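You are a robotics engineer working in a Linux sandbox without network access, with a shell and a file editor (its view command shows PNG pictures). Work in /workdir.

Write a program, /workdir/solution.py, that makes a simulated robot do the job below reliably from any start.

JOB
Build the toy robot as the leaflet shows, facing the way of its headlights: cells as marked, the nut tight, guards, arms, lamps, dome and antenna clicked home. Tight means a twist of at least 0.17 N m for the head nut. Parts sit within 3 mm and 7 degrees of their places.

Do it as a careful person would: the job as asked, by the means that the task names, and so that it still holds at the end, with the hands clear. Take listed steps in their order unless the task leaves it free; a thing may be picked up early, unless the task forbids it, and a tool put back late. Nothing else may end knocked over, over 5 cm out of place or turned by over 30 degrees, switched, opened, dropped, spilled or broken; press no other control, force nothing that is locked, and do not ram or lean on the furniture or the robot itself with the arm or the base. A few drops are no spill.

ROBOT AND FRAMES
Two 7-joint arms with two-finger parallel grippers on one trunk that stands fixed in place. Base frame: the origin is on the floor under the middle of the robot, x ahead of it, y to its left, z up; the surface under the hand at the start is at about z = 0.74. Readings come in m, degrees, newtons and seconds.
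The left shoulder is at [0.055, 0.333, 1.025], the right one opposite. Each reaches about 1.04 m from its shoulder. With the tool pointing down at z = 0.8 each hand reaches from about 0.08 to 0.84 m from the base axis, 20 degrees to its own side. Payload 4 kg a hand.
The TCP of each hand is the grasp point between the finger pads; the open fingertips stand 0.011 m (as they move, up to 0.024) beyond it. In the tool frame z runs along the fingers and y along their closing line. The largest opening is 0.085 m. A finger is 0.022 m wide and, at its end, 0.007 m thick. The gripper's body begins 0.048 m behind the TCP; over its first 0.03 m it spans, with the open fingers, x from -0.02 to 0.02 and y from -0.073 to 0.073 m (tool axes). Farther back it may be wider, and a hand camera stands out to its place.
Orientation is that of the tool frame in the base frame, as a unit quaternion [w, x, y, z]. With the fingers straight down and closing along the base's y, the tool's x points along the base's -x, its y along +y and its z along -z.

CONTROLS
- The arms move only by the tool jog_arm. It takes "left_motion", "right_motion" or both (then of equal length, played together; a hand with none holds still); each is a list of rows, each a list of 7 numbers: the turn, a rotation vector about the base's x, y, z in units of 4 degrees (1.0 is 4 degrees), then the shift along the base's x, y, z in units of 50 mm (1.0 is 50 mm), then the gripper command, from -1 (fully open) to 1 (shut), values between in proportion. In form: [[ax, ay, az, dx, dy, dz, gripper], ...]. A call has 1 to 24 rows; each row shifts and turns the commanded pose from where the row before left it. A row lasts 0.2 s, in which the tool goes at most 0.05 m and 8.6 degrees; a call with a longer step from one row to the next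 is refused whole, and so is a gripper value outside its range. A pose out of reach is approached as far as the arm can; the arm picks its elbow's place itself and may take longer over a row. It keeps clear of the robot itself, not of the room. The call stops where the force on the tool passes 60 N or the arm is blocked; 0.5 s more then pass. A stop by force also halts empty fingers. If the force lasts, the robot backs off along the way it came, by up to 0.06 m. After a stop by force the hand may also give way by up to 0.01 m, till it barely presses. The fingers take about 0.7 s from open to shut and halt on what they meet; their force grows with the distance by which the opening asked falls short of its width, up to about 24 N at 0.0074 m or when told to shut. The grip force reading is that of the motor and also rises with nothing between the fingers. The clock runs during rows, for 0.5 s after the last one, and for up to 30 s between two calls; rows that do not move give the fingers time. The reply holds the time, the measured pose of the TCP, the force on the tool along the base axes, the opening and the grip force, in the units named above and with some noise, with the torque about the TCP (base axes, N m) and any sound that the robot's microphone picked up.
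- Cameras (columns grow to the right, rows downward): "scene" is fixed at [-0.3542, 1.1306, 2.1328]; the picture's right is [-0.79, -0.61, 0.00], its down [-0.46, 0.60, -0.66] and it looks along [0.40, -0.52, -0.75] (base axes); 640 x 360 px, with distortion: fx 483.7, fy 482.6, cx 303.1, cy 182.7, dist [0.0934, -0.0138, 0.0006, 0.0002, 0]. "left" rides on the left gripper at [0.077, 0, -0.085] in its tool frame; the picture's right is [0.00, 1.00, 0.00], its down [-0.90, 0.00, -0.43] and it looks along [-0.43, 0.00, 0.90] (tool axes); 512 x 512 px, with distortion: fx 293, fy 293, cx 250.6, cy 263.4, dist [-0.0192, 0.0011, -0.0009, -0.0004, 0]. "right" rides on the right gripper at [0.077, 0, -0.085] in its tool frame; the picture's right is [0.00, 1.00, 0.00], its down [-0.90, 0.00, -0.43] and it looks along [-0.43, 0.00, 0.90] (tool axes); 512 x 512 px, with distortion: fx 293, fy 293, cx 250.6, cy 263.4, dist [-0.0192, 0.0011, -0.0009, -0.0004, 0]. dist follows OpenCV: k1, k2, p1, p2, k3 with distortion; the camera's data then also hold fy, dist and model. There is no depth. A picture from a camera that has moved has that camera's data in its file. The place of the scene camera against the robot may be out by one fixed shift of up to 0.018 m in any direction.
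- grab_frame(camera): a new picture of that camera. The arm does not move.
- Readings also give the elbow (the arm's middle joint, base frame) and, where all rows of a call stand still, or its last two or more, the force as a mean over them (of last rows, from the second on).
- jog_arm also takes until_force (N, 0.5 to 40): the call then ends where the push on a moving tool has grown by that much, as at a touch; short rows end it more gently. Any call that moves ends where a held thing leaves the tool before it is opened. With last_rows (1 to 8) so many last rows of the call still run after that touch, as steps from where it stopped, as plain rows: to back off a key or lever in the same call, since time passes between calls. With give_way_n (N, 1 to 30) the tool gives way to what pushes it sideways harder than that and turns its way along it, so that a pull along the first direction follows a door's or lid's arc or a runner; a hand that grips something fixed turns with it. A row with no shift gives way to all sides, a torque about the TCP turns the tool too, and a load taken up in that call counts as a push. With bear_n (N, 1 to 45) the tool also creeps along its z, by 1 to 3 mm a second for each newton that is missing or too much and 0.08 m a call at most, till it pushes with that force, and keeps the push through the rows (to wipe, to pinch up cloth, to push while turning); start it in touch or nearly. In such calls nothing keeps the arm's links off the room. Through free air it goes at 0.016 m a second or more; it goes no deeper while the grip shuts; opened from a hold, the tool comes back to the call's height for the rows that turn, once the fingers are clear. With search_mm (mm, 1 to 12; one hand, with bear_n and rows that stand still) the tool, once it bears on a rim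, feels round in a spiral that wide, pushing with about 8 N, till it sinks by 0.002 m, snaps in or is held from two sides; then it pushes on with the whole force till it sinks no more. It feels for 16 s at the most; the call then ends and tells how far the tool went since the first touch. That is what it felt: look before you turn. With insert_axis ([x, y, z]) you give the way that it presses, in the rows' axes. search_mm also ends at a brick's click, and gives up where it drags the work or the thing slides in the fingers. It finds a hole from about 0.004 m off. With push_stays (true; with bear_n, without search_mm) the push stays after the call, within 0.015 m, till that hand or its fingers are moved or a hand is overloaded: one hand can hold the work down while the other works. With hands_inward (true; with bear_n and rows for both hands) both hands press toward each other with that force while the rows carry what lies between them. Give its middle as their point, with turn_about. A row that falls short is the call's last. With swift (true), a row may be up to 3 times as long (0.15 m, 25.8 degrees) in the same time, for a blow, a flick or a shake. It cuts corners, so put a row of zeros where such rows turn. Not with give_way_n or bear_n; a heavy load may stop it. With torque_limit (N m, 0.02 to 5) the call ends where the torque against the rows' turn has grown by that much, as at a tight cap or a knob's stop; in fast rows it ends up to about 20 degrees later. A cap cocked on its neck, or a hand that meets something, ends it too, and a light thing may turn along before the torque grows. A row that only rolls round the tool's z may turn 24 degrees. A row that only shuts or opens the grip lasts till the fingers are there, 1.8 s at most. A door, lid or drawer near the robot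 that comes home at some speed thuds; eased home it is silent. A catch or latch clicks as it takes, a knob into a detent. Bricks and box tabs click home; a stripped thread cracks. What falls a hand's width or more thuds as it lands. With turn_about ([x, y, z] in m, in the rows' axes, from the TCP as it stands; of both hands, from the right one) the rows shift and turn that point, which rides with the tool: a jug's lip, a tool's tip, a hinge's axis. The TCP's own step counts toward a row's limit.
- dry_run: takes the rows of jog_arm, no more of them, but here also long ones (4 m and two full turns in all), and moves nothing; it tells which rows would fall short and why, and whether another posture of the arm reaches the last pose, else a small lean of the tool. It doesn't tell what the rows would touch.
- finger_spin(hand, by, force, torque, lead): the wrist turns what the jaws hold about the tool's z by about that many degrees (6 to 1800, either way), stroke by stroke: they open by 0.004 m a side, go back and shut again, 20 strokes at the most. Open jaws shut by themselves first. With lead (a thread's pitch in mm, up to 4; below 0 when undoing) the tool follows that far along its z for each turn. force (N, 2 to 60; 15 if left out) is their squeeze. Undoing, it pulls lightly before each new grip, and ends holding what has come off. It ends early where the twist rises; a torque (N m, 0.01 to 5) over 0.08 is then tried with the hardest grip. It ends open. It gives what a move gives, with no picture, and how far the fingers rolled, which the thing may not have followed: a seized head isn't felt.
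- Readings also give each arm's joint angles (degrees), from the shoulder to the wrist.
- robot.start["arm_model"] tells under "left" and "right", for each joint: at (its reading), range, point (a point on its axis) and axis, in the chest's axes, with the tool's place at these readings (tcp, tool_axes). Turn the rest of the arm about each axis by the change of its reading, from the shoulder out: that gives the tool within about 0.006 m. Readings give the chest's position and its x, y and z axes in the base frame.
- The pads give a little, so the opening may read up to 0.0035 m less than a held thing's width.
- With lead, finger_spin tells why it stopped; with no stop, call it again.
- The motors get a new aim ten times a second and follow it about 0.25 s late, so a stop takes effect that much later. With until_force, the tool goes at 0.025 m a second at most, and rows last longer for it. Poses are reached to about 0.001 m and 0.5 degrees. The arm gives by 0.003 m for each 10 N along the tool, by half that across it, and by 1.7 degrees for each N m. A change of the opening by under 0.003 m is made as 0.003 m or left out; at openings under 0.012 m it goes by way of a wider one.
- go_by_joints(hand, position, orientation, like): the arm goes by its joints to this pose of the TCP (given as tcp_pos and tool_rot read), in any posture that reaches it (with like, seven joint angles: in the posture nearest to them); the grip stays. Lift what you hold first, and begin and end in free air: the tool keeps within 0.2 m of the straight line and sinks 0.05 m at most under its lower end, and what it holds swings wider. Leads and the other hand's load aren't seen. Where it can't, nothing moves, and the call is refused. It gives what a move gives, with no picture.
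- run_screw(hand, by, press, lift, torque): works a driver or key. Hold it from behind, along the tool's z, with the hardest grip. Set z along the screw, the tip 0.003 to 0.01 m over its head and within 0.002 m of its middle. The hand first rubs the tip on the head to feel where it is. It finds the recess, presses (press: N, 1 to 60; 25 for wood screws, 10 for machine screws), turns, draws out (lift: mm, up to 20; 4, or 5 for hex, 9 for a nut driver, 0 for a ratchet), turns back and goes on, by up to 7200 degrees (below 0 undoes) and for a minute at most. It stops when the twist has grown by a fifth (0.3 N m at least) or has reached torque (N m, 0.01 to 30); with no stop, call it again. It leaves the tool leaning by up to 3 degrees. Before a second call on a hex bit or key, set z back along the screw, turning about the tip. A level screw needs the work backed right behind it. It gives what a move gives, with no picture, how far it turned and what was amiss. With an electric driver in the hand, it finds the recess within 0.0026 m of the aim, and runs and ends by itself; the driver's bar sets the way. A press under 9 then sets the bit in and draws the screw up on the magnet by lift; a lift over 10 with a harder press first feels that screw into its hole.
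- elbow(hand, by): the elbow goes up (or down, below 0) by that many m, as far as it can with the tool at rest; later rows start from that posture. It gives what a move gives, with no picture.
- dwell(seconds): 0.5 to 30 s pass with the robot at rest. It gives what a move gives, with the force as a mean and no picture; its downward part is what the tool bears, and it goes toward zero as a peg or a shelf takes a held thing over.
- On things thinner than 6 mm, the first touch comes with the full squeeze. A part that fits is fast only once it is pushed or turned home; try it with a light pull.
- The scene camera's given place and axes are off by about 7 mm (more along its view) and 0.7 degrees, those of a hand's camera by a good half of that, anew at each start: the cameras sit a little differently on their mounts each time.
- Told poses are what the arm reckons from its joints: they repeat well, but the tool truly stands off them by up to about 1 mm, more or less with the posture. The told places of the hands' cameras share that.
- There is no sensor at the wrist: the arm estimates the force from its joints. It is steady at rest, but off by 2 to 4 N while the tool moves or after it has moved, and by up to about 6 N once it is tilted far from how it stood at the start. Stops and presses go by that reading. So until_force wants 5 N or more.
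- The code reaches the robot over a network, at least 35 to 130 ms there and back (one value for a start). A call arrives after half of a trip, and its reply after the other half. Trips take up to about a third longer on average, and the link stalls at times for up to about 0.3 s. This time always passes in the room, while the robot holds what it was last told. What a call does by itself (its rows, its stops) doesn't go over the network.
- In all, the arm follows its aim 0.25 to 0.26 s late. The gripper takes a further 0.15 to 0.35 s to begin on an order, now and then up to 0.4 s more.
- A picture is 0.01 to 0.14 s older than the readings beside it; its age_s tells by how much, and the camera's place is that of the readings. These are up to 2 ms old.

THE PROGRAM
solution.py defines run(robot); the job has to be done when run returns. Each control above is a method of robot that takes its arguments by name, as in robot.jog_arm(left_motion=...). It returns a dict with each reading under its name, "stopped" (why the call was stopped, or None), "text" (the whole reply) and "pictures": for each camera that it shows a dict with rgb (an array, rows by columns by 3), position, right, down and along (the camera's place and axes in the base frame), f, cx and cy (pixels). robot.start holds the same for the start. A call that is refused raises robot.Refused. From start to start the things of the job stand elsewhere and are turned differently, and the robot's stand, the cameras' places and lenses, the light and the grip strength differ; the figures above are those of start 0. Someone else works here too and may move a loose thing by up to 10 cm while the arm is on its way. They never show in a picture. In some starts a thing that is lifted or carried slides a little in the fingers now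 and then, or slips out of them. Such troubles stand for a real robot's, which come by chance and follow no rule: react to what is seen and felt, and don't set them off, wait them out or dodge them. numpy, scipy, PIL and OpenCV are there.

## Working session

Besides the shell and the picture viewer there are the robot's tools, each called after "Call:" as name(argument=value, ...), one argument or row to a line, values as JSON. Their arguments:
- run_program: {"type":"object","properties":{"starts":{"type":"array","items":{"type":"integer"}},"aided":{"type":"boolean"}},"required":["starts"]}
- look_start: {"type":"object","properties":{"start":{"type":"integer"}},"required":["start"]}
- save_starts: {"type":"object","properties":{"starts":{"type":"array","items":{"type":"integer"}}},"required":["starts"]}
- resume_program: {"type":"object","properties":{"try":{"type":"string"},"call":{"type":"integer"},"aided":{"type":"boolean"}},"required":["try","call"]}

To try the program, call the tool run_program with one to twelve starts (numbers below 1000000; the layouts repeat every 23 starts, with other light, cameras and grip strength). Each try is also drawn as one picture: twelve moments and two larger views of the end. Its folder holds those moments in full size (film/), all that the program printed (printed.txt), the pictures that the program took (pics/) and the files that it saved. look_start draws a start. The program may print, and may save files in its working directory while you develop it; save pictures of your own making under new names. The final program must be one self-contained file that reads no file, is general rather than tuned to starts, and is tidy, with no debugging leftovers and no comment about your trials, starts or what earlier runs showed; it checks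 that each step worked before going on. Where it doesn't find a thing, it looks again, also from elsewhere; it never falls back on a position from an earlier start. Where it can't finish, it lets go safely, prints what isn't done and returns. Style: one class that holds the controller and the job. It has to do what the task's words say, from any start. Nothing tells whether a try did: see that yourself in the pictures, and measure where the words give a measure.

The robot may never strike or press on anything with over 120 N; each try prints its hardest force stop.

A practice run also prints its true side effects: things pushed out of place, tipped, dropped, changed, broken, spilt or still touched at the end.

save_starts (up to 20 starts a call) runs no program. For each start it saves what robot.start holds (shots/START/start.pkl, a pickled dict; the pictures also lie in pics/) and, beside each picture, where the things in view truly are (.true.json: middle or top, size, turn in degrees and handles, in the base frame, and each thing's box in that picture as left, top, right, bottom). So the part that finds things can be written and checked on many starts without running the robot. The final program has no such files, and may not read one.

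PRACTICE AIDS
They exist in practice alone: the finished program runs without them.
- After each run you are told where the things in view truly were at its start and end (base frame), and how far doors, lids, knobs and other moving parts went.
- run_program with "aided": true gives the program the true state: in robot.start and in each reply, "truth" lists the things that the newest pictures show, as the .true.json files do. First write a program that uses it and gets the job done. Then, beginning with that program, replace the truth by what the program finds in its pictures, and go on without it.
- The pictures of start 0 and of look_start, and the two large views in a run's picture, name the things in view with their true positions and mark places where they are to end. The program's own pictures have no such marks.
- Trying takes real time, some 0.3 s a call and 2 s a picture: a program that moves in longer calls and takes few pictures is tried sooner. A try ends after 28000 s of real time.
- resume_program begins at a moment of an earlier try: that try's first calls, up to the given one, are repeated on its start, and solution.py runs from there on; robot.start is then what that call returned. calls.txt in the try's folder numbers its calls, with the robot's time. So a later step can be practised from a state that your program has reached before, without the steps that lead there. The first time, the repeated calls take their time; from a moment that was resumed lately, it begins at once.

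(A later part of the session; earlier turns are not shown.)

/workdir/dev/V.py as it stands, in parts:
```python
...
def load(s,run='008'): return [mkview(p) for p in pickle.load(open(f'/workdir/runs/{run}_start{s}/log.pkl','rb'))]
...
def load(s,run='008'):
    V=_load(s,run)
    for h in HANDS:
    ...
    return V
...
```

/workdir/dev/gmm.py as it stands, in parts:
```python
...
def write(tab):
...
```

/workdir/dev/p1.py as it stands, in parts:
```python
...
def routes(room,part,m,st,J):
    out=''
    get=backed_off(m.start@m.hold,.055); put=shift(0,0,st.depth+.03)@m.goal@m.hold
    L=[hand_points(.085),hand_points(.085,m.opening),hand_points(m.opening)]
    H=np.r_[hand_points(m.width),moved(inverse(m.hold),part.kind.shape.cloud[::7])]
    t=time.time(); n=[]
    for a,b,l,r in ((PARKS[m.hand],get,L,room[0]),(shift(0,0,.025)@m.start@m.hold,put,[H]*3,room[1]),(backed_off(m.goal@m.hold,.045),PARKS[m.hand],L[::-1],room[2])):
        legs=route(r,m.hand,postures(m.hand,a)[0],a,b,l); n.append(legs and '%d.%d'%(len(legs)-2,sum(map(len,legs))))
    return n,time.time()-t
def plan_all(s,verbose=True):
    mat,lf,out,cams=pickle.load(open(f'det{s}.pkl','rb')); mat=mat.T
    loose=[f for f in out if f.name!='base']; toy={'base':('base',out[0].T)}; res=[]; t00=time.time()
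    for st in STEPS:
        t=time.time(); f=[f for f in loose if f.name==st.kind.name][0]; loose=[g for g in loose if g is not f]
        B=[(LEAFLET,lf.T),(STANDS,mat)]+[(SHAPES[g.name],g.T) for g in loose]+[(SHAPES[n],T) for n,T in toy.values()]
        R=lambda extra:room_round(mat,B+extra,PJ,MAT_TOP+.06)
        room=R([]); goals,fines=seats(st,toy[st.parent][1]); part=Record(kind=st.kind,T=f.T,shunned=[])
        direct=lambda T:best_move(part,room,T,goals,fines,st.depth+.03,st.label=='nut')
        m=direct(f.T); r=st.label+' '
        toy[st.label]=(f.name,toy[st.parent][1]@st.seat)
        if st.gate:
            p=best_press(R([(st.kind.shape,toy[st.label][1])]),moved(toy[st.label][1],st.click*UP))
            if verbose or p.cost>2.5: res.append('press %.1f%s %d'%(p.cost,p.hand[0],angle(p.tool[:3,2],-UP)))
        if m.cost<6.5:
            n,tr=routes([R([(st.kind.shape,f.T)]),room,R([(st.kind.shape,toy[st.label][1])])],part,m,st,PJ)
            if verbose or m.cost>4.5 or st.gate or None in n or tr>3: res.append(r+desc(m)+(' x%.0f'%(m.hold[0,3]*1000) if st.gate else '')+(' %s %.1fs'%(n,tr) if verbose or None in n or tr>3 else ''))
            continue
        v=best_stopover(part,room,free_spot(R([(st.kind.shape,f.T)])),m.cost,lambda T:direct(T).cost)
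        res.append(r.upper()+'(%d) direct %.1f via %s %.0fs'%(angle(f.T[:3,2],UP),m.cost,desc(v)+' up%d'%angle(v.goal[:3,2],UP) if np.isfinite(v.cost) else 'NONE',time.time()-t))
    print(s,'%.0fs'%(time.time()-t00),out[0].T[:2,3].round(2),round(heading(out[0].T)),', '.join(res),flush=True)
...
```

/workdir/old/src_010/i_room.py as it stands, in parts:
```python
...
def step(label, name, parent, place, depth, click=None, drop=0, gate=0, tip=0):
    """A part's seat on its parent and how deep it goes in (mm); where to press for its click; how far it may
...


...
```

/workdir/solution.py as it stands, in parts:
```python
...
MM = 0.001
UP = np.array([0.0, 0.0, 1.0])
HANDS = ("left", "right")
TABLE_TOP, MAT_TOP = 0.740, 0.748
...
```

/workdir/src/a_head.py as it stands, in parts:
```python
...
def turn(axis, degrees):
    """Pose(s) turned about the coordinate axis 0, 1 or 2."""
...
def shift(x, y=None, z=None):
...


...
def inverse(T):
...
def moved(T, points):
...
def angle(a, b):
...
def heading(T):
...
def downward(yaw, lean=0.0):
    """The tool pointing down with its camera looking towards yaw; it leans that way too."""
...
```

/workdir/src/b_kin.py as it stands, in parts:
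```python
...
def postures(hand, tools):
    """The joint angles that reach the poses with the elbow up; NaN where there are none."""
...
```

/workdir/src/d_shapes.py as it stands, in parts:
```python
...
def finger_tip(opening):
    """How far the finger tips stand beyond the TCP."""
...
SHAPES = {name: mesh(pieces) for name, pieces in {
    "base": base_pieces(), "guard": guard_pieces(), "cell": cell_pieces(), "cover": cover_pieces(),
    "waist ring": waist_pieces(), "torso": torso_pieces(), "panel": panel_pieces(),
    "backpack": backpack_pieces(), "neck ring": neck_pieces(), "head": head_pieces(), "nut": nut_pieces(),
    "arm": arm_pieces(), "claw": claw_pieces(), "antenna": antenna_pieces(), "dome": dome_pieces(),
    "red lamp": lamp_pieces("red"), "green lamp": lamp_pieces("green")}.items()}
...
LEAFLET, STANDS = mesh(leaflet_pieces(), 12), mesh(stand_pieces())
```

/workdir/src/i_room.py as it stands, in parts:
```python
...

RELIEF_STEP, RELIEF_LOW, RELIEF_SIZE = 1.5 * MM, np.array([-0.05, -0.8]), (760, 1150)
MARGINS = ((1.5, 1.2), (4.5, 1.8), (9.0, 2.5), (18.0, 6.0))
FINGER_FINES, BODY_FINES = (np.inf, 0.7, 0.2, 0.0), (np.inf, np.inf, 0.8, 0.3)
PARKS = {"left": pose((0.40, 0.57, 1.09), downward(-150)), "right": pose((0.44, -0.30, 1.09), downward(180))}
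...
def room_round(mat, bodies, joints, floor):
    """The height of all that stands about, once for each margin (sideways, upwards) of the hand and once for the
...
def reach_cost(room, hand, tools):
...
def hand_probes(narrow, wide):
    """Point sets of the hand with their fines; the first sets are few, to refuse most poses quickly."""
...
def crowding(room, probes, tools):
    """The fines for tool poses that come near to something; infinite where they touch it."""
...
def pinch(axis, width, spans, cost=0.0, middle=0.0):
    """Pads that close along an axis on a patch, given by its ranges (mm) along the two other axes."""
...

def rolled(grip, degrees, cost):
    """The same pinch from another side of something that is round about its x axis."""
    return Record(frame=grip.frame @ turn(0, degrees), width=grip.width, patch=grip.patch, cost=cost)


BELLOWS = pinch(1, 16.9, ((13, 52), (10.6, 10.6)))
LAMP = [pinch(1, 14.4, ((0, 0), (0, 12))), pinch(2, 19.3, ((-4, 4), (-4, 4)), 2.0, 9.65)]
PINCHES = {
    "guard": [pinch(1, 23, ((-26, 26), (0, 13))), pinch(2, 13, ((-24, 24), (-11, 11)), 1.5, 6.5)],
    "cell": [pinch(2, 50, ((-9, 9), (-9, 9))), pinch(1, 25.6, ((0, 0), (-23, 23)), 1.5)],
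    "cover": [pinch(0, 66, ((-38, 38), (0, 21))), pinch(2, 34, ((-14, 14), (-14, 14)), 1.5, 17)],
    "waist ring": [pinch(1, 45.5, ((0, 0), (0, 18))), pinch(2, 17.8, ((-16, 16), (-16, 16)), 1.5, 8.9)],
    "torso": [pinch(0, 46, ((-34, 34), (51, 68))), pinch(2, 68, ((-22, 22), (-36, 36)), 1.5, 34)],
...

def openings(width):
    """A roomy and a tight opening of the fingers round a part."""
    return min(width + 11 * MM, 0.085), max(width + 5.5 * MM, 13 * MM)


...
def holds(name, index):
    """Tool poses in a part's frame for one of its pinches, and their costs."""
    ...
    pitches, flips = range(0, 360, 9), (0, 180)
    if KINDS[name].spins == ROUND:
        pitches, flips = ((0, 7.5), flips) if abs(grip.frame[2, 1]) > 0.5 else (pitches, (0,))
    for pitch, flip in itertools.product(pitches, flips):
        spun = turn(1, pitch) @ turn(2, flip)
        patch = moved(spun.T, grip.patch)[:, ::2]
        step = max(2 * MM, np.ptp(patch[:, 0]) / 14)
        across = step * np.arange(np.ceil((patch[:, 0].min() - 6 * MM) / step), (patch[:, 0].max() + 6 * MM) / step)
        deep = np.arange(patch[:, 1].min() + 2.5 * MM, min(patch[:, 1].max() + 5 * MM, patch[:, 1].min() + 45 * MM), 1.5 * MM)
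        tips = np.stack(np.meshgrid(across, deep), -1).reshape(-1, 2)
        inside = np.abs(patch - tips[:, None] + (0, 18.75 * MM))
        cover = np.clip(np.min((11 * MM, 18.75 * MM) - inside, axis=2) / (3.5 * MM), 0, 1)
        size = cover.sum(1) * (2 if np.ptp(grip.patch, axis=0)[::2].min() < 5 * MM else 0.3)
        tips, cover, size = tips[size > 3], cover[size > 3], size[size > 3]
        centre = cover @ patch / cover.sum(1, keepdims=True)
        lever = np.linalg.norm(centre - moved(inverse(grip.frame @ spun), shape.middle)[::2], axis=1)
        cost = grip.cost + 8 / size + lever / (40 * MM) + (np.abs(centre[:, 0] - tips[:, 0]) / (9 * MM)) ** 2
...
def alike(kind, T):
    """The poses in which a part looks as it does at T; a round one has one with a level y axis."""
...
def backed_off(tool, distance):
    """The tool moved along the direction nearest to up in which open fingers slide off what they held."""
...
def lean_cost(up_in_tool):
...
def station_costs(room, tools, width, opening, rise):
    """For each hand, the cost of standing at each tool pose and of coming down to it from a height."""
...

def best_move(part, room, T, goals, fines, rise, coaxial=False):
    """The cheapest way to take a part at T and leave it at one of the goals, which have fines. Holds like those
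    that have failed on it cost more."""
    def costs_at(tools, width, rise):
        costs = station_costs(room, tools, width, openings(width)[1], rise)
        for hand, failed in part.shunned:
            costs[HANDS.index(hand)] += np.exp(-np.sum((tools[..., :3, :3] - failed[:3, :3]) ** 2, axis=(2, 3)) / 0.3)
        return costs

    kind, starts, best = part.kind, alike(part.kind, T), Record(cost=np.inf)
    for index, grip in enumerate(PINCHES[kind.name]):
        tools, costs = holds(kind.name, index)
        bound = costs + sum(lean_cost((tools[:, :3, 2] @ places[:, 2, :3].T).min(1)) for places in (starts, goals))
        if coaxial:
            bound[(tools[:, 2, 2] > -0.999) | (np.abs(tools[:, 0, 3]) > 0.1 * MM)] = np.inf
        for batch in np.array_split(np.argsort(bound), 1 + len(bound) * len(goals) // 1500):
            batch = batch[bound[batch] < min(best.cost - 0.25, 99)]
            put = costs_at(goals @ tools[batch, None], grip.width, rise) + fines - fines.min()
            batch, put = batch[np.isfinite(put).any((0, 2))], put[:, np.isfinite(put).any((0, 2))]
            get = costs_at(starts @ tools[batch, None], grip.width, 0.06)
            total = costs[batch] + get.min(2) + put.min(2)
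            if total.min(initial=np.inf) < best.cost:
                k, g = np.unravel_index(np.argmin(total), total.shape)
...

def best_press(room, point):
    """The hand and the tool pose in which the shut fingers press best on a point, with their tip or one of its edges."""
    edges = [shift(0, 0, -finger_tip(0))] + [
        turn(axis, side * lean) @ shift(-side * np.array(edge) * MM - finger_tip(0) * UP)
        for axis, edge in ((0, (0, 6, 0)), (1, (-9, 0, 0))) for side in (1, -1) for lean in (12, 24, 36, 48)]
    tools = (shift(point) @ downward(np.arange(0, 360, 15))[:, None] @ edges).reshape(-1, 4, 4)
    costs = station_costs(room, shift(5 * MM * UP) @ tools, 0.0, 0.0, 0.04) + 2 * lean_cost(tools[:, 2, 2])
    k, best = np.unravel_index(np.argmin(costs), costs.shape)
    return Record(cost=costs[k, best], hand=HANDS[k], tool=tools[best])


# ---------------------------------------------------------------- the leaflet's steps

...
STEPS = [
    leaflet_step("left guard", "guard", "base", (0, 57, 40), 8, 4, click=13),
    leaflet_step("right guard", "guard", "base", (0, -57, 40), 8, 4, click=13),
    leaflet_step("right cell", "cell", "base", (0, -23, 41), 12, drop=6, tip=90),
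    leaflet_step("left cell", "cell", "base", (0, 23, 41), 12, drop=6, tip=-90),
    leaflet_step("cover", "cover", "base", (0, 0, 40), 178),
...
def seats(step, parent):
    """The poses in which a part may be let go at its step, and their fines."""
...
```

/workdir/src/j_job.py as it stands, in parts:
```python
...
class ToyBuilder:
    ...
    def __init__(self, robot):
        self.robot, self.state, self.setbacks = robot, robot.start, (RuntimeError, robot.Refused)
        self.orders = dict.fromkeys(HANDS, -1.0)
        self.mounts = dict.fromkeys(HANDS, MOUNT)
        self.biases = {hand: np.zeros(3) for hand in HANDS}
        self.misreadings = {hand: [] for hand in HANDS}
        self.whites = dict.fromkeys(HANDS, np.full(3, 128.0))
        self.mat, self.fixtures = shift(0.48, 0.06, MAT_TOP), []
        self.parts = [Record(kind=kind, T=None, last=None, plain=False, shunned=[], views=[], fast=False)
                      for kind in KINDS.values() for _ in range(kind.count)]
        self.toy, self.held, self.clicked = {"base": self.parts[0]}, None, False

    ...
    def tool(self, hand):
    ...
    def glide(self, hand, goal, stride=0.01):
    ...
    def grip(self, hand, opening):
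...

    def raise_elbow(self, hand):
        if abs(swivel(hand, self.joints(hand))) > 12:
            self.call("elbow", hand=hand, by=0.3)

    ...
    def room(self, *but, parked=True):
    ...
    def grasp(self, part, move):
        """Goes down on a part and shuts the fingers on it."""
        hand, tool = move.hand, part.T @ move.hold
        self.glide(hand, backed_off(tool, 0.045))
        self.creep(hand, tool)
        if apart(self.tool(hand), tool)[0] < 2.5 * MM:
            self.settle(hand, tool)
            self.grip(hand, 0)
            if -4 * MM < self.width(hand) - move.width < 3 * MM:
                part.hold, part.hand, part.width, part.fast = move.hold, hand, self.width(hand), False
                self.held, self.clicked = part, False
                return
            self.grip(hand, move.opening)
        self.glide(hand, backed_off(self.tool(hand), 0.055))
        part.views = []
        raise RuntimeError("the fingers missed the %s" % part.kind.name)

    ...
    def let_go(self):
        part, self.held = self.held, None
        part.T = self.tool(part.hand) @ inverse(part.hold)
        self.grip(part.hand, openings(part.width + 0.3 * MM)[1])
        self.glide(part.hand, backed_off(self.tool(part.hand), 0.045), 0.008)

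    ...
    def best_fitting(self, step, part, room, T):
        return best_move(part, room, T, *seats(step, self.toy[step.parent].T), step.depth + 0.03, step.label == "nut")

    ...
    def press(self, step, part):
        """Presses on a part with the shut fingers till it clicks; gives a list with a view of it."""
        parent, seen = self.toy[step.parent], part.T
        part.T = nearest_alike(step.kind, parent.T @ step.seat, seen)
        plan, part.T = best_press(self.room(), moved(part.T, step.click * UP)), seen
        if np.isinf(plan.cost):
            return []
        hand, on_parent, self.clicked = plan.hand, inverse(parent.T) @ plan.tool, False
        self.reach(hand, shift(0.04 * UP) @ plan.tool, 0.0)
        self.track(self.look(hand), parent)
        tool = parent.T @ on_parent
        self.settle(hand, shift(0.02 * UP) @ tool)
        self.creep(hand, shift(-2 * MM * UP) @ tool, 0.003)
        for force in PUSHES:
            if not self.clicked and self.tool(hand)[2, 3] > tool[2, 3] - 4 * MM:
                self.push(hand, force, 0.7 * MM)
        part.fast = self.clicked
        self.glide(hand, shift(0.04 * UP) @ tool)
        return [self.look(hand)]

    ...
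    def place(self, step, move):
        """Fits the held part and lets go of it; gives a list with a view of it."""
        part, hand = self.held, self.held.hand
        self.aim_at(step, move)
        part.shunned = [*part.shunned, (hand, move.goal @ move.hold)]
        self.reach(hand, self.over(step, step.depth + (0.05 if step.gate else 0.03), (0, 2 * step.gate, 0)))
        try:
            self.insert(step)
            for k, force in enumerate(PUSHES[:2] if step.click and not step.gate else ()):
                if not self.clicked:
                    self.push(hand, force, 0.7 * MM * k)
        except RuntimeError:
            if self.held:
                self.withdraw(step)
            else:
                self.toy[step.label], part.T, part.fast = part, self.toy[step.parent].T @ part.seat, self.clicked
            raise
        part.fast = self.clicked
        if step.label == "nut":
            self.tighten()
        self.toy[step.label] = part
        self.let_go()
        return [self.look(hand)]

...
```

View /workdir/view/a.png

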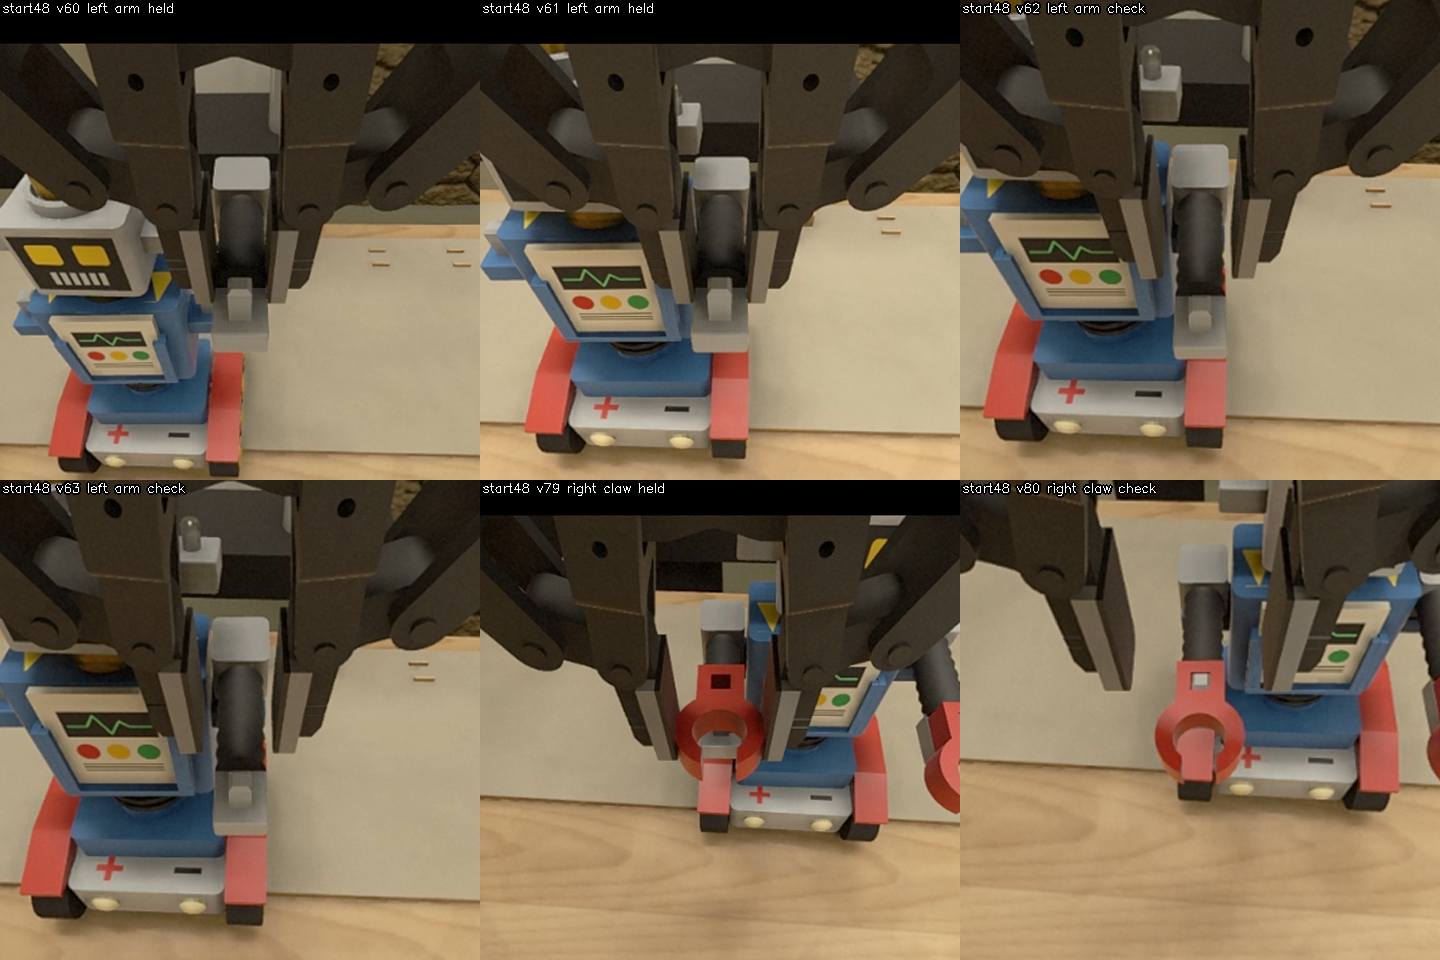

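```bash
cd /workdir; python - <<'E'
import re
p='src/i_room.py'; s=open(p).read()
a=s.index('def best_press'); b=s.index("# ---------------------------------------------------------------- the leaflet's steps")
s=s[:a]+'''def best_press(room, top):
    """The hand and the tool pose in which the shut fingers press best on the origin of a level frame, with their
    tip or with one of its long edges."""
    leans, slides = np.reshape(np.meshgrid((0, -15, 15, -30, 30, -45, 45), (0, -4, 4, -8.5, 8.5)), (2, -1))
    contacts = [turn(0, lean) @ shift(slide * MM, -6 * MM * np.sign(lean), -finger_tip(0)) for lean, slide in zip(leans, slides)]
    tools = top @ downward(np.arange(0, 360, 15))[:, None] @ contacts
    costs = station_costs(room, shift(5 * MM * UP) @ tools, 0.0, 0.0, 0.04) + np.abs(leans) / 40 + np.abs(slides) / 12
    k, *best = np.unravel_index(np.argmin(costs), costs.shape)
    return Record(cost=costs.min(), hand=HANDS[k], tool=tools[tuple(best)])


'''+s[b:]
open(p,'w').write(s)
p='src/j_job.py'; s=open(p).read()
s=s.replace("best_press(self.room(), moved(part.T, step.click * UP))","best_press(self.room(), part.T @ shift(step.click * UP))")
open(p,'w').write(s)
p='dev/p1.py'; s=open(p).read()
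s=s.replace("moved(toy[st.label][1],st.click*UP))","toy[st.label][1]@shift(st.click*UP))").replace("angle(p.tool[:3,2],-UP)))","angle(p.tool[:3,2],-UP))+str(moved(inverse(toy[st.label][1])@p.tool,finger_tip(0)*UP).round(4)*1000))")
open(p,'w').write(s)
E
cat > dev/p2.py <<'E'
from V import *
PJ={h:postures(h,PARKS[h]) for h in HANDS}
def setup(s,label):
    mat,lf,out,cams=pickle.load(open(f'det{s}.pkl','rb')); mat=mat.T
    loose=[f for f in out if f.name!='base']; toy={'base':('base',out[0].T)}
    for st in STEPS:
        f=[f for f in loose if f.name==st.kind.name][0]; loose=[g for g in loose if g is not f]
        B=[(LEAFLET,lf.T),(STANDS,mat)]+[(SHAPES[g.name],g.T) for g in loose]+[(SHAPES[n],T) for n,T in toy.values()]
        if st.label==label: return Record(mat=mat,B=B,room=room_round(mat,B,PJ,MAT_TOP+.06),T=f.T,st=st,parent=toy[st.parent][1],toy=toy,loose=loose)
        toy[st.label]=(f.name,toy[st.parent][1]@st.seat)
def why(s,label):
    c=setup(s,label); st=c.st; goals,fines=seats(st,c.parent); starts=alike(st.kind,c.T)
    print(s,label,c.T[:3,3],'up',angle(c.T[:3,2],UP).round(),'head',heading(c.T).round(),'seat',goals[0][:3,3],heading(goals[0]).round(), 'local',moved(inverse(c.mat),c.T[:3,3]))
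    for i,g in enumerate(PINCHES[st.kind.name][:2]):
        tools,costs=holds(st.kind.name,i); w=g.width; o=openings(w)[1]
        def parts(T,rise):
            fl=(T@tools[:,None]).reshape(-1,4,4); sh=(len(tools),-1)
            lean=np.isfinite(lean_cost(fl[:,2,2])); cr=np.isfinite(crowding(c.room,hand_probes(w,o),fl))&lean
            re=[np.isfinite(reach_cost(c.room,h,fl)+reach_cost(c.room,h,shift(rise*UP)@fl))&cr for h in HANDS]
            return [x.reshape(sh).any(1) for x in (lean,cr,*re)]
        a,b=parts(starts,.06),parts(goals,st.depth+.03)
        print(' pinch',i,len(tools),'get lean/crowd/L/R',[x.sum() for x in a],'put',[x.sum() for x in b],'both',[(x&y).sum() for x,y in zip(a,b)])
    return c
if __name__=='__main__':
    for s,l in ((0,'left arm'),(0,'right arm'),(2,'left arm'),(3,'left arm'),(7,'left arm'),(7,'right arm'),(11,'left arm'),(12,'right arm'),(16,'right arm'),(7,'left guard'),(16,'left guard'),(20,'nut'),(20,'antenna')): why(s,l)
E
dev/py p2.py 2>&1 | sed 's/np.int64(\([0-9]*\))/\1/g'
```

```text
0 left arm [ 0.2392 -0.0798  0.7457] up 15.0 head -111.0 seat [0.5106 0.121  0.8846] -93.0 local [-0.1395 -0.2206 -0.0021]
 pinch 0 1439 get lean/crowd/L/R [957, 381, 102, 116] put [957, 96, 56, 96] both [957, 41, 0, 0]
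 pinch 1 897 get lean/crowd/L/R [447, 0, 0, 0] put [897, 250, 5, 3] both [447, 0, 0, 0]
0 right arm [ 0.2641 -0.2642  0.7468] up 9.0 head 138.0 seat [0.4067 0.1263 0.8844] -93.0 local [-0.1147 -0.4051 -0.001 ]
 pinch 0 1439 get lean/crowd/L/R [957, 29, 24, 0] put [957, 112, 80, 112] both [957, 0, 0, 0]
 pinch 1 897 get lean/crowd/L/R [691, 0, 0, 0] put [897, 368, 0, 0] both [691, 0, 0, 0]
2 left arm [ 0.6285 -0.121   0.7479] up 0.0 head 180.0 seat [0.6307 0.2393 0.8835] -0.0 local [ 0.1006 -0.26    0.    ]
 pinch 0 1439 get lean/crowd/L/R [957, 574, 354, 467] put [957, 104, 0, 0] both [957, 70, 0, 0]
 pinch 1 897 get lean/crowd/L/R [897, 0, 0, 0] put [897, 263, 175, 0] both [897, 0, 0, 0]
3 left arm [ 0.4965 -0.3921  0.749 ] up 1.0 head -64.0 seat [0.6315 0.1097 0.8839] 2.0 local [-0.0324 -0.3802  0.0011]
 pinch 0 1439 get lean/crowd/L/R [957, 220, 0, 220] put [957, 80, 0, 0] both [957, 21, 0, 0]
 pinch 1 897 get lean/crowd/L/R [897, 0, 0, 0] put [897, 340, 196, 0] both [897, 0, 0, 0]
7 left arm [ 0.5817 -0.1882  0.7479] up 1.0 head -95.0 seat [0.5947 0.075  0.8843] -14.0 local [ 0.0527 -0.2278  0.    ]
 pinch 0 1439 get lean/crowd/L/R [957, 539, 151, 505] put [957, 94, 0, 0] both [957, 59, 0, 0]
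 pinch 1 897 get lean/crowd/L/R [897, 0, 0, 0] put [897, 255, 175, 0] both [897, 0, 0, 0]
7 right arm [ 0.4396 -0.1326  0.747 ] up 4.0 head 176.0 seat [ 0.5687 -0.0257  0.8842] -14.0 local [-0.0895 -0.1723 -0.0008]
 pinch 0 1439 get lean/crowd/L/R [957, 269, 223, 204] put [957, 107, 0, 0] both [957, 23, 0, 0]
 pinch 1 897 get lean/crowd/L/R [880, 0, 0, 0] put [897, 365, 1, 326] both [880, 0, 0, 0]
11 left arm [ 0.5295 -0.0189  0.7458] up 4.0 head 44.0 seat [0.5269 0.1853 0.8837] 4.0 local [ 0.0985 -0.1528 -0.0021]
 pinch 0 1439 get lean/crowd/L/R [957, 65, 65, 65] put [957, 83, 36, 0] both [957, 0, 0, 0]
 pinch 1 897 get lean/crowd/L/R [852, 0, 0, 0] put [897, 373, 290, 0] both [852, 0, 0, 0]
12 right arm [ 0.3963 -0.3715  0.747 ] up 5.0 head -62.0 seat [0.4166 0.0709 0.8841] -179.0 local [ 0.016  -0.3905 -0.0009]
 pinch 0 1439 get lean/crowd/L/R [957, 179, 0, 167] put [957, 117, 63, 63] both [957, 0, 0, 0]
 pinch 1 897 get lean/crowd/L/R [867, 0, 0, 0] put [897, 354, 228, 0] both [867, 0, 0, 0]
16 right arm [ 0.5125 -0.2352  0.7457] up 1.0 head -74.0 seat [0.4945 0.1281 0.8843] 75.0 local [ 0.1298 -0.3764 -0.0021]
 pinch 0 1439 get lean/crowd/L/R [957, 247, 41, 214] put [957, 126, 126, 0] both [957, 11, 0, 0]
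 pinch 1 897 get lean/crowd/L/R [897, 0, 0, 0] put [897, 107, 0, 0] both [897, 0, 0, 0]
7 left guard [ 0.6869 -0.0109  0.7401] up 1.0 head 90.0 seat [0.5961 0.0798 0.7883] -14.0 local [ 0.1577 -0.0504 -0.0078]
 pinch 0 8856 get lean/crowd/L/R [4898, 0, 0, 0] put [4898, 914, 740, 878] both [4898, 0, 0, 0]
 pinch 1 8208 get lean/crowd/L/R [8208, 0, 0, 0] put [8208, 0, 0, 0] both [8208, 0, 0, 0]
16 left guard [ 0.2405 -0.0859  0.7456] up 30.0 head 92.0 seat [0.39   0.157  0.7877] 75.0 local [-0.1422 -0.2271 -0.0022]
 pinch 0 8856 get lean/crowd/L/R [4898, 108, 0, 0] put [4898, 857, 857, 718] both [4898, 20, 0, 0]
 pinch 1 8208 get lean/crowd/L/R [8208, 0, 0, 0] put [8208, 0, 0, 0] both [8208, 0, 0, 0]
20 nut [0.4204 0.1495 0.74  ] up 0.0 head -0.0 seat [0.6722 0.0619 0.9587] -155.0 local [-0.1585  0.1094 -0.008 ]
 pinch 0 2484 get lean/crowd/L/R [1268, 518, 511, 501] put [1268, 232, 216, 160] both [1268, 167, 151, 91]
 pinch 1 330 get lean/crowd/L/R [330, 0, 0, 0] put [330, 0, 0, 0] both [330, 0, 0, 0]
20 antenna [ 0.509  -0.3453  0.748 ] up 0.0 head 0.0 seat [0.7114 0.0796 0.89  ] -155.0 local [-0.0703 -0.3855  0.    ]
 pinch 0 2575 get lean/crowd/L/R [1083, 346, 84, 342] put [1083, 268, 0, 0] both [1083, 195, 0, 0]
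```

```bash
cd /workdir; ls shots | tr '\n' ' '; python - <<'E'
import json,glob
for s in range(23):
    seen={}
    for f in glob.glob(f'shots/{s}/pics/*.true.json'):
        d=json.load(open(f)); d=d if isinstance(d,list) else d.get('things',d)
        for t in d:
            if 'base' in t['name']: seen=t
    print(s,{k:v for k,v in seen.items() if k not in('box','name','size')})
E
```

```text
0 1 10 11 12 13 14 15 16 17 18 19 2 20 21 22 3 4 5 6 7 8 9 0 {'centre': [0.458, 0.123, 0.857], 'yaw': -3.0, 'tilt': 0, 'foot_top_z': [0.748, 0.966]}
1 {'centre': [0.518, 0.04, 0.857], 'yaw': -90.0, 'tilt': 0, 'foot_top_z': [0.748, 0.966]}
2 {'centre': [0.631, 0.188, 0.857], 'yaw': 90.0, 'tilt': 0, 'foot_top_z': [0.748, 0.966]}
3 {'centre': [0.633, 0.058, 0.857], 'yaw': 92.0, 'tilt': 0, 'foot_top_z': [0.748, 0.966]}
4 {'centre': [0.492, 0.079, 0.857], 'yaw': 141.0, 'tilt': 0, 'foot_top_z': [0.748, 0.966]}
5 {'centre': [0.418, 0.04, 0.857], 'yaw': -90.0, 'tilt': 0, 'foot_top_z': [0.748, 0.966]}
6 {'centre': [0.418, 0.14, 0.857], 'yaw': -90.0, 'tilt': 0, 'foot_top_z': [0.748, 0.966]}
7 {'centre': [0.581, 0.024, 0.857], 'yaw': 76.0, 'tilt': 0, 'foot_top_z': [0.748, 0.966]}
8 {'centre': [0.568, 0.09, 0.857], 'yaw': -90.0, 'tilt': 0, 'foot_top_z': [0.748, 0.966]}
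9 {'centre': [0.519, 0.162, 0.857], 'yaw': 71.0, 'tilt': 0, 'foot_top_z': [0.748, 0.966]}
10 {'centre': [0.463, 0.03, 0.857], 'yaw': -72.0, 'tilt': 0, 'foot_top_z': [0.748, 0.966]}
11 {'centre': [0.53, 0.134, 0.857], 'yaw': 94.0, 'tilt': 0, 'foot_top_z': [0.748, 0.966]}
12 {'centre': [0.416, 0.02, 0.857], 'yaw': -89.0, 'tilt': 0, 'foot_top_z': [0.748, 0.966]}
13 {'centre': [0.518, 0.14, 0.857], 'yaw': -90.0, 'tilt': 0, 'foot_top_z': [0.748, 0.966]}
14 {'centre': [0.458, 0.191, 0.857], 'yaw': 175.0, 'tilt': 0, 'foot_top_z': [0.748, 0.966]}
15 {'centre': [0.486, 0.023, 0.857], 'yaw': -86.0, 'tilt': 0, 'foot_top_z': [0.748, 0.966]}
16 {'centre': [0.443, 0.142, 0.857], 'yaw': 165.0, 'tilt': 0, 'foot_top_z': [0.748, 0.966]}
17 {'centre': [0.566, 0.045, 0.857], 'yaw': -130.0, 'tilt': 0, 'foot_top_z': [0.748, 0.966]}
18 {'centre': [0.418, -0.01, 0.857], 'yaw': -90.0, 'tilt': 0, 'foot_top_z': [0.748, 0.966]}
19 {'centre': [0.468, 0.14, 0.857], 'yaw': -90.0, 'tilt': 0, 'foot_top_z': [0.748, 0.966]}
20 {'centre': [0.673, 0.061, 0.857], 'yaw': -66.0, 'tilt': 0, 'foot_top_z': [0.748, 0.966]}
21 {'centre': [0.561, -0.044, 0.857], 'yaw': 88.0, 'tilt': 0, 'foot_top_z': [0.748, 0.966]}
22 {'centre': [0.468, 0.1, 0.857], 'yaw': -90.0, 'tilt': 0, 'foot_top_z': [0.748, 0.966]}
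```

```bash
cd /workdir; python - <<'E'
p='src/i_room.py'; s=open(p).read()
def rep(a,b,n=1):
    global s
    assert s.count(a)>=1,a
    s=s.replace(a,b)
rep('MARGINS = ((1.5, 1.2),','MARGINS = ((1.5, 0.8),')
rep('''def rolled(grip, degrees, cost):
    """The same pinch from another side of something that is round about its x axis."""
    return Record(frame=grip.frame @ turn(0, degrees), width=grip.width, patch=grip.patch, cost=cost)


BELLOWS = pinch(1, 16.9, ((13, 52), (10.6, 10.6)))
''','''def rolled(grip, degrees, width, cost):
    """A pinch turned about the part's x axis."""
    return Record(frame=grip.frame @ turn(0, degrees), width=width * MM, patch=grip.patch, cost=cost)


ROUGH = 1.5  # the cost of a pinch that is only good for moving a part on the mat
BELLOWS, FLANKS = pinch(1, 16.9, ((13, 52), (10.6, 10.6))), pinch(1, 23, ((-26, 26), (0, 13)))
''')
a=s.index('LAMP = [pinch'); b=s.index('def openings')
s=s[:a]+'''LAMP = [pinch(1, 14.4, ((0, 0), (0, 12))), pinch(2, 19.3, ((-4, 4), (-4, 4)), ROUGH, 9.65)]
PINCHES = {
    "guard": [FLANKS, pinch(2, 13, ((-24, 24), (-11, 11)), ROUGH, 6.5)] + [rolled(FLANKS, a, 25.9, ROUGH) for a in (-20, 20)],
    "cell": [pinch(2, 50, ((-9, 9), (-9, 9))), pinch(1, 25.6, ((0, 0), (-23, 23)), ROUGH)],
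    "cover": [pinch(0, 66, ((-38, 38), (0, 21))), pinch(2, 34, ((-14, 14), (-14, 14)), ROUGH, 17)],
    "waist ring": [pinch(1, 45.5, ((0, 0), (0, 18))), pinch(2, 17.8, ((-16, 16), (-16, 16)), ROUGH, 8.9)],
    "torso": [pinch(0, 46, ((-34, 34), (51, 68))), pinch(2, 68, ((-22, 22), (-36, 36)), ROUGH, 34)],
    "backpack": [pinch(1, 36, ((-6, 6), (0, 50))), pinch(0, 29, ((-14, 14), (0, 50)), ROUGH, 4.5)],
    "panel": [pinch(0, 4, ((-26, 26), (30, 54))), pinch(1, 52, ((-2, 2), (20, 54)), ROUGH)],
    "neck ring": [pinch(1, 33.4, ((0, 0), (0, 12))), pinch(2, 12, ((-12, 12), (-12, 12)), ROUGH, 6)],
    "head": [pinch(0, 46, ((-22, 22), (0, 38))), pinch(2, 43.8, ((-12, 12), (-12, 12)), ROUGH, 21.9)],
    "nut": [pinch(1, 24.6, ((0, 0), (4, 17))), pinch(2, 17.3, ((-6, 6), (-6, 6)), ROUGH, 8.65)],
    "arm": [BELLOWS] + [rolled(BELLOWS, a, 16.9, 1.2) for a in (-90, -68, -45, -22, 22, 45, 68)],
    "claw": [pinch(1, 18, ((-9, 6), (0, 12))), pinch(1, 32, ((22, 22), (0, 12)), ROUGH), pinch(2, 12, ((-9, 30), (-9, 9)), ROUGH, 6)],
    "antenna": [pinch(1, 13.5, ((0, 0), (12, 28))), pinch(1, 10, ((0, 0), (85, 89)), 0.8)],
    "dome": [pinch(1, 41.6, ((0, 0), (0, 21)))],
    "green lamp": LAMP, "red lamp": LAMP}


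'''+s[b:]
rep('patch[:, 1].min() + 2.5 * MM, min(','patch[:, 1].min() + 3.4 * MM, min(')
rep('''def best_move(part, room, T, goals, fines, rise, coaxial=False):
    """The cheapest way to take a part at T and leave it at one of the goals, which have fines. Holds like those
    that have failed on it cost more."""''','''def best_move(part, room, T, goals, fines, rise, exact=False):
    """The cheapest way to take a part at T and leave it at one of the goals, which have fines. Holds like those
    that have failed on it cost more. An exact move needs a sure pinch, and one along its axis for the nut."""''')
rep('''    for index, grip in enumerate(PINCHES[kind.name]):
        tools, costs''','''    for index, grip in enumerate(PINCHES[kind.name]):
        if exact and grip.cost == ROUGH:
            break
        tools, costs''')
rep('        if coaxial:\n','        if exact and kind.name == "nut":\n')
rep('RELIEF_STEP, RELIEF_LOW','HOVER = 0.018\nRELIEF_STEP, RELIEF_LOW')
open(p,'w').write(s)
p='src/j_job.py'; s=open(p).read()
rep('step.depth + 0.03, step.label == "nut")','step.depth + HOVER, exact=True)')
rep('step.depth + (0.05 if step.gate else 0.03)','step.depth + HOVER + abs(step.gate)')
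open(p,'w').write(s)
p='dev/p1.py'; s=open(p).read()
rep("st.depth+.03,st.label=='nut')","st.depth+HOVER,True)")
rep("put=shift(0,0,st.depth+.03)@","put=shift(m.goal[:3,1]*2*st.gate+UP*(st.depth+HOVER+abs(st.gate)))@")
open(p,'w').write(s)
E
cd dev; (./py p1.py 0 2 3 6 7 9 > p1a.txt 2>&1 &) ; ./py p1.py 20 16 14 12 11 10 > p1b.txt 2>&1; sleep 15; cat p1a.txt p1b.txt
```

```text
0 29s [0.46 0.12] -93 left guard 2.2r 9/9 w23 ['1.28', '2.52', '1.21'] 0.6s, right guard 2.0r 8/8 w23 ['1.14', '2.38', '2.28'] 0.7s, right cell 2.7r 0/45 w50 ['2.27', '2.46', '3.37'] 0.8s, left cell 2.0l 16/30 w50 ['1.12', '1.30', '1.20'] 0.4s, cover 2.5l 26/26 w66 ['1.15', '1.29', '1.23'] 0.7s, waist ring 2.3l 35/44 w45 ['1.26', '1.43', '1.18'] 0.5s, torso 1.7l 9/8 w46 ['1.20', '1.27', '1.23'] 0.6s, backpack 1.2l 0/0 w36 ['2.29', '2.38', '1.17'] 0.9s, panel 4.3r 18/-17 w4 ['2.26', '1.31', '1.34'] 0.5s, neck ring 1.5r 0/0 w33 ['2.34', '1.48', '1.28'] 0.6s, head 0.2l 0/0 w46 ['1.13', '1.27', '1.18'] 0.5s, nut 1.7r 0/0 w24 ['2.31', '1.27', '1.17'] 0.4s, press 3.6l 44[ 4.2  8.5 26.2], LEFT ARM (14) direct inf via 2.9r 18/18 w16 up0 2s, press 3.6l 44[ 4.2 -8.5 26.2], RIGHT ARM (8) direct inf via 2.4l 1/8 w16 up0 1s, left claw 2.5l 8/-9 w18 ['2.30', '1.36', '1.25'] 0.6s, right claw 2.5r 13/-9 w18 ['1.16', '1.26', '1.16'] 0.5s, green lamp 2.2r 2/0 w14 ['2.32', '3.25', '1.17'] 0.7s, red lamp 2.7l 0/0 w14 ['1.19', '1.42', '1.32'] 0.5s, dome 0.9r 0/0 w41 ['2.30', '1.31', '1.17'] 0.4s, antenna 2.5l 27/-26 w13 ['2.39', '2.36', '1.26'] 0.9s
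numpy/linalg/_linalg.py:2431: RuntimeWarning: invalid value encountered in det
  r = _umath_linalg.det(a, signature=signature)
Traceback (most recent call last):
  File "/workdir/dev/p1.py", line 37, in <module>
    for s in map(int,sys.argv[1:]): plan_all(s,s==0)
                                    ~~~~~~~~^^^^^^^^
  File "/workdir/dev/p1.py", line 30, in plan_all
    n,tr=routes([R([(st.kind.shape,f.T)]),room,R([(st.kind.shape,toy[st.label][1])])],part,m,st,PJ)
         ~~~~~~^^^^^^^^^^^^^^^^^^^^^^^^^^^^^^^^^^^^^^^^^^^^^^^^^^^^^^^^^^^^^^^^^^^^^^^^^^^^^^^^^^^^
  File "/workdir/dev/p1.py", line 13, in routes
    legs=route(r,m.hand,postures(m.hand,a)[0],a,b,l); n.append(legs and '%d.%d'%(len(legs)-2,sum(map(len,legs))))
  File "SRC", line 1231, in route
    nodes = np.nan_to_num(np.r_[[follow(hand, joints, between(start, tool, 0.03))[-1] for _, tool in outs],
                                 ~~~~~~^^^^^^^^^^^^^^^^^^^^^^^^^^^^^^^^^^^^^^^^^^
  File "SRC", line 193, in follow
    joints = joints + slopes.T @ np.linalg.solve(slopes @ slopes.T + 1e-9 * np.eye(6), offset(goal, T[0]))
                                                                                       ~~~~~~^^^^^^^^^^^^
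  File "SRC", line 65, in offset
    return np.r_[A[:3, 3] - B[:3, 3], Rotation.from_matrix(A[:3, :3] @ B[:3, :3].T).as_rotvec()]
                                      ~~~~~~~~~~~~~~~~~~~~^^^^^^^^^^^^^^^^^^^^^^^^^
  File "scipy/spatial/transform/_rotation.pyx", line 1159, in scipy.spatial.transform._rotation.Rotation.from_matrix
numpy.linalg.LinAlgError: SVD did not converge
```

```bash
cd /workdir; python - <<'E'
def rep(a,b):
    global s
    assert s.count(a)>=1,a
    s=s.replace(a,b)
p='src/i_room.py'; s=open(p).read()
rep("(0, -15, 15, -30, 30, -45, 45), (0, -4, 4, -8.5, 8.5))","(0, -15, 15, -28, 28, -36, 36, -45, 45), (0, -4, 4, -8, 8, -11, 11))")
rep("np.abs(leans) / 40 + np.abs(slides) / 12","np.abs(leans) / 40 + (slides / 10) ** 2")
open(p,'w').write(s)
p='src/j_job.py'; s=open(p).read()
rep('''    def raise_elbow(self, hand):''','''    def back_off(self, hand, distance):
        """Draws the open fingers off what is between them, as far as the arm reaches well."""
        ways = [backed_off(self.tool(hand), share * distance) for share in (1, 0.8, 0.6, 0.4)]
        self.glide(hand, ways[np.argmax(np.r_[postures(hand, ways[:-1])[:, 3] > 14, True])], 0.008)

    def raise_elbow(self, hand):''')
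rep("self.glide(hand, backed_off(self.tool(hand), 0.055))","self.back_off(hand, 0.055)")
rep("self.glide(part.hand, backed_off(self.tool(part.hand), 0.045), 0.008)","self.back_off(part.hand, 0.045)")
rep("(RuntimeError, robot.Refused)","(RuntimeError, ValueError, robot.Refused)")
open(p,'w').write(s)
p='dev/p1.py'; s=open(p).read()
rep("backed_off(m.goal@m.hold,.045)","backed_off(m.goal@m.hold,.025)")
open(p,'w').write(s)
E
cd dev; cat p1a.txt | tail -n +2; pkill -f p1.py; (./py p1.py 2 3 6 7 9 > p1a.txt 2>&1 &) ; ./py p1.py 20 16 14 12 11 10 > p1b.txt 2>&1; sleep 5; cat p1a.txt p1b.txt
```

```text
2 18s [0.63 0.19] 0 press 3.6r 45[ 4.2  8.5 26.2], LEFT ARM (0) direct inf via NONE 1s, press 3.6r 45[ 4.2 -8.5 26.2], right arm 5.0r 18/22 w16 x41, LEFT CLAW (0) direct inf via 4.2r 0/0 w18 up0 2s, RIGHT CLAW (18) direct inf via 5.0l 5/-17 w18 up0 1s, red lamp 6.5r 53/36 w14
3 29s [0.63 0.06] 2 press 3.6r 44[ 4.2  8.5 26.2], LEFT ARM (0) direct inf via NONE 1s, press 3.6l 44[ 6.3 -7.1 26.2], RIGHT ARM (89) direct inf via 9.9r 1/0 w16 up90 12s
2 28s [0.63 0.19] 0 press 2.5l 0[ 2.8 10.6 22. ], LEFT ARM (0) direct inf via NONE 4s, press 3.4r 45[  4.2 -11.   26.2], right arm 5.0r 18/22 w16 x41, LEFT CLAW (0) direct inf via 4.2r 0/0 w18 up0 2s, RIGHT CLAW (18) direct inf via 5.0l 5/-17 w18 up0 0s, red lamp 6.5r 53/36 w14
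3 32s [0.63 0.06] 2 press 3.4r 44[ 4.2 11.  26.2], LEFT ARM (0) direct inf via NONE 1s, press 2.5l 0[ -2.8 -10.6  22. ], RIGHT ARM (89) direct inf via 9.9r 1/0 w16 up90 10s
6 69s [0.42 0.14] 180 BACKPACK (91) direct inf via 7.2r 19/-53 w36 up17 52s, press 3.0l 14[ 5.8 11.  23.6], left arm 1.6l 17/-18 w16 x47, press 3.0l 14[  5.8 -11.   23.6], right arm 2.2l 18/-18 w16 x47, green lamp 4.8r 8/81 w14
20 36s [0.67 0.06] -155 right guard 5.5l 54/-54 w23, press 3.4l 45[-4.2 11.  26.2], LEFT ARM (8) direct inf via 3.7r 18/27 w16 up0 3s, press 3.0l 15[ -5.8 -11.   23.6], right arm 2.8r 22/-18 w16 x48, GREEN LAMP (89) direct inf via 9.6r 9/-8 w14 up90 7s, RED LAMP (89) direct inf via 8.3r 26/-62 w14 up0 2s
16 36s [0.45 0.14] 75 LEFT GUARD (30) direct inf via 5.6l 10/-19 w25 up0 9s, NUT (88) direct inf via 5.3l 34/-53 w24 up0 3s, press 3.0l 14[-5.8 11.  23.6], LEFT ARM (84) direct 6.7 via 7.8r 40/47 w16 up0 2s, press 2.5l 0[  0. -11.  22.], RIGHT ARM (0) direct inf via 2.3r 0/0 w16 up0 1s, GREEN LAMP (89) direct inf via 7.5l 26/-63 w14 up0 2s, RED LAMP (89) direct inf via 10.5l 9/8 w14 up90 8s
14 18s [0.46 0.19] -95 right cell 5.6l 30/45 w50, panel 4.8l 27/26 w4, NUT (88) direct inf via 5.8r 25/-62 w24 up0 2s, press 2.5l 0[ 0. 11. 22.], left arm 1.6r 17/-17 w16 x47, press 3.0l 14[ -5.8 -11.   23.6], RIGHT ARM (92) direct inf via 11.3r 52/-55 w16 up0 1s, GREEN LAMP (88) direct inf via 6.7r 25/-62 w14 up0 1s, red lamp 5.4r 39/-45 w14
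12 17s [0.42 0.02] -179 press 2.5l 0[ 2.8 10.6 22. ], left arm 1.8r 18/-18 w16 x47, press 3.0l 14[  5.8 -11.   23.6], RIGHT ARM (4) direct inf via 2.1r 4/0 w16 up0 1s, RED LAMP (89) direct inf via 7.5l 26/-62 w14 up0 1s
11 22s [0.53 0.13] 4 NUT (87) direct inf via 5.6l 28/-62 w24 up0 2s, press 2.5l 0[-0. 11. 22.], LEFT ARM (4) direct inf via 3.4l 5/8 w16 up0 1s, press 3.0l 14[ -5.8 -11.   23.6], right arm 2.6l 18/-17 w16 x47, LEFT CLAW (16) direct 6.7 via 4.7r 9/8 w18 up0 2s, GREEN LAMP (89) direct inf via 7.9l 44/45 w14 up0 1s, RED LAMP (89) direct inf via 6.9l 26/-62 w14 up0 2s
10 26s [0.46 0.03] -162 NUT (89) direct inf via 6.1l 46/-44 w24 up0 2s, press 2.5l 0[-0. 11. 22.], left arm 1.6r 18/-18 w16 x47, press 3.0l 14[  5.8 -11.   23.6], right arm 4.0r 24/18 w16 x47, GREEN LAMP (89) direct inf via 7.4l 0/-72 w14 up17 7s
```

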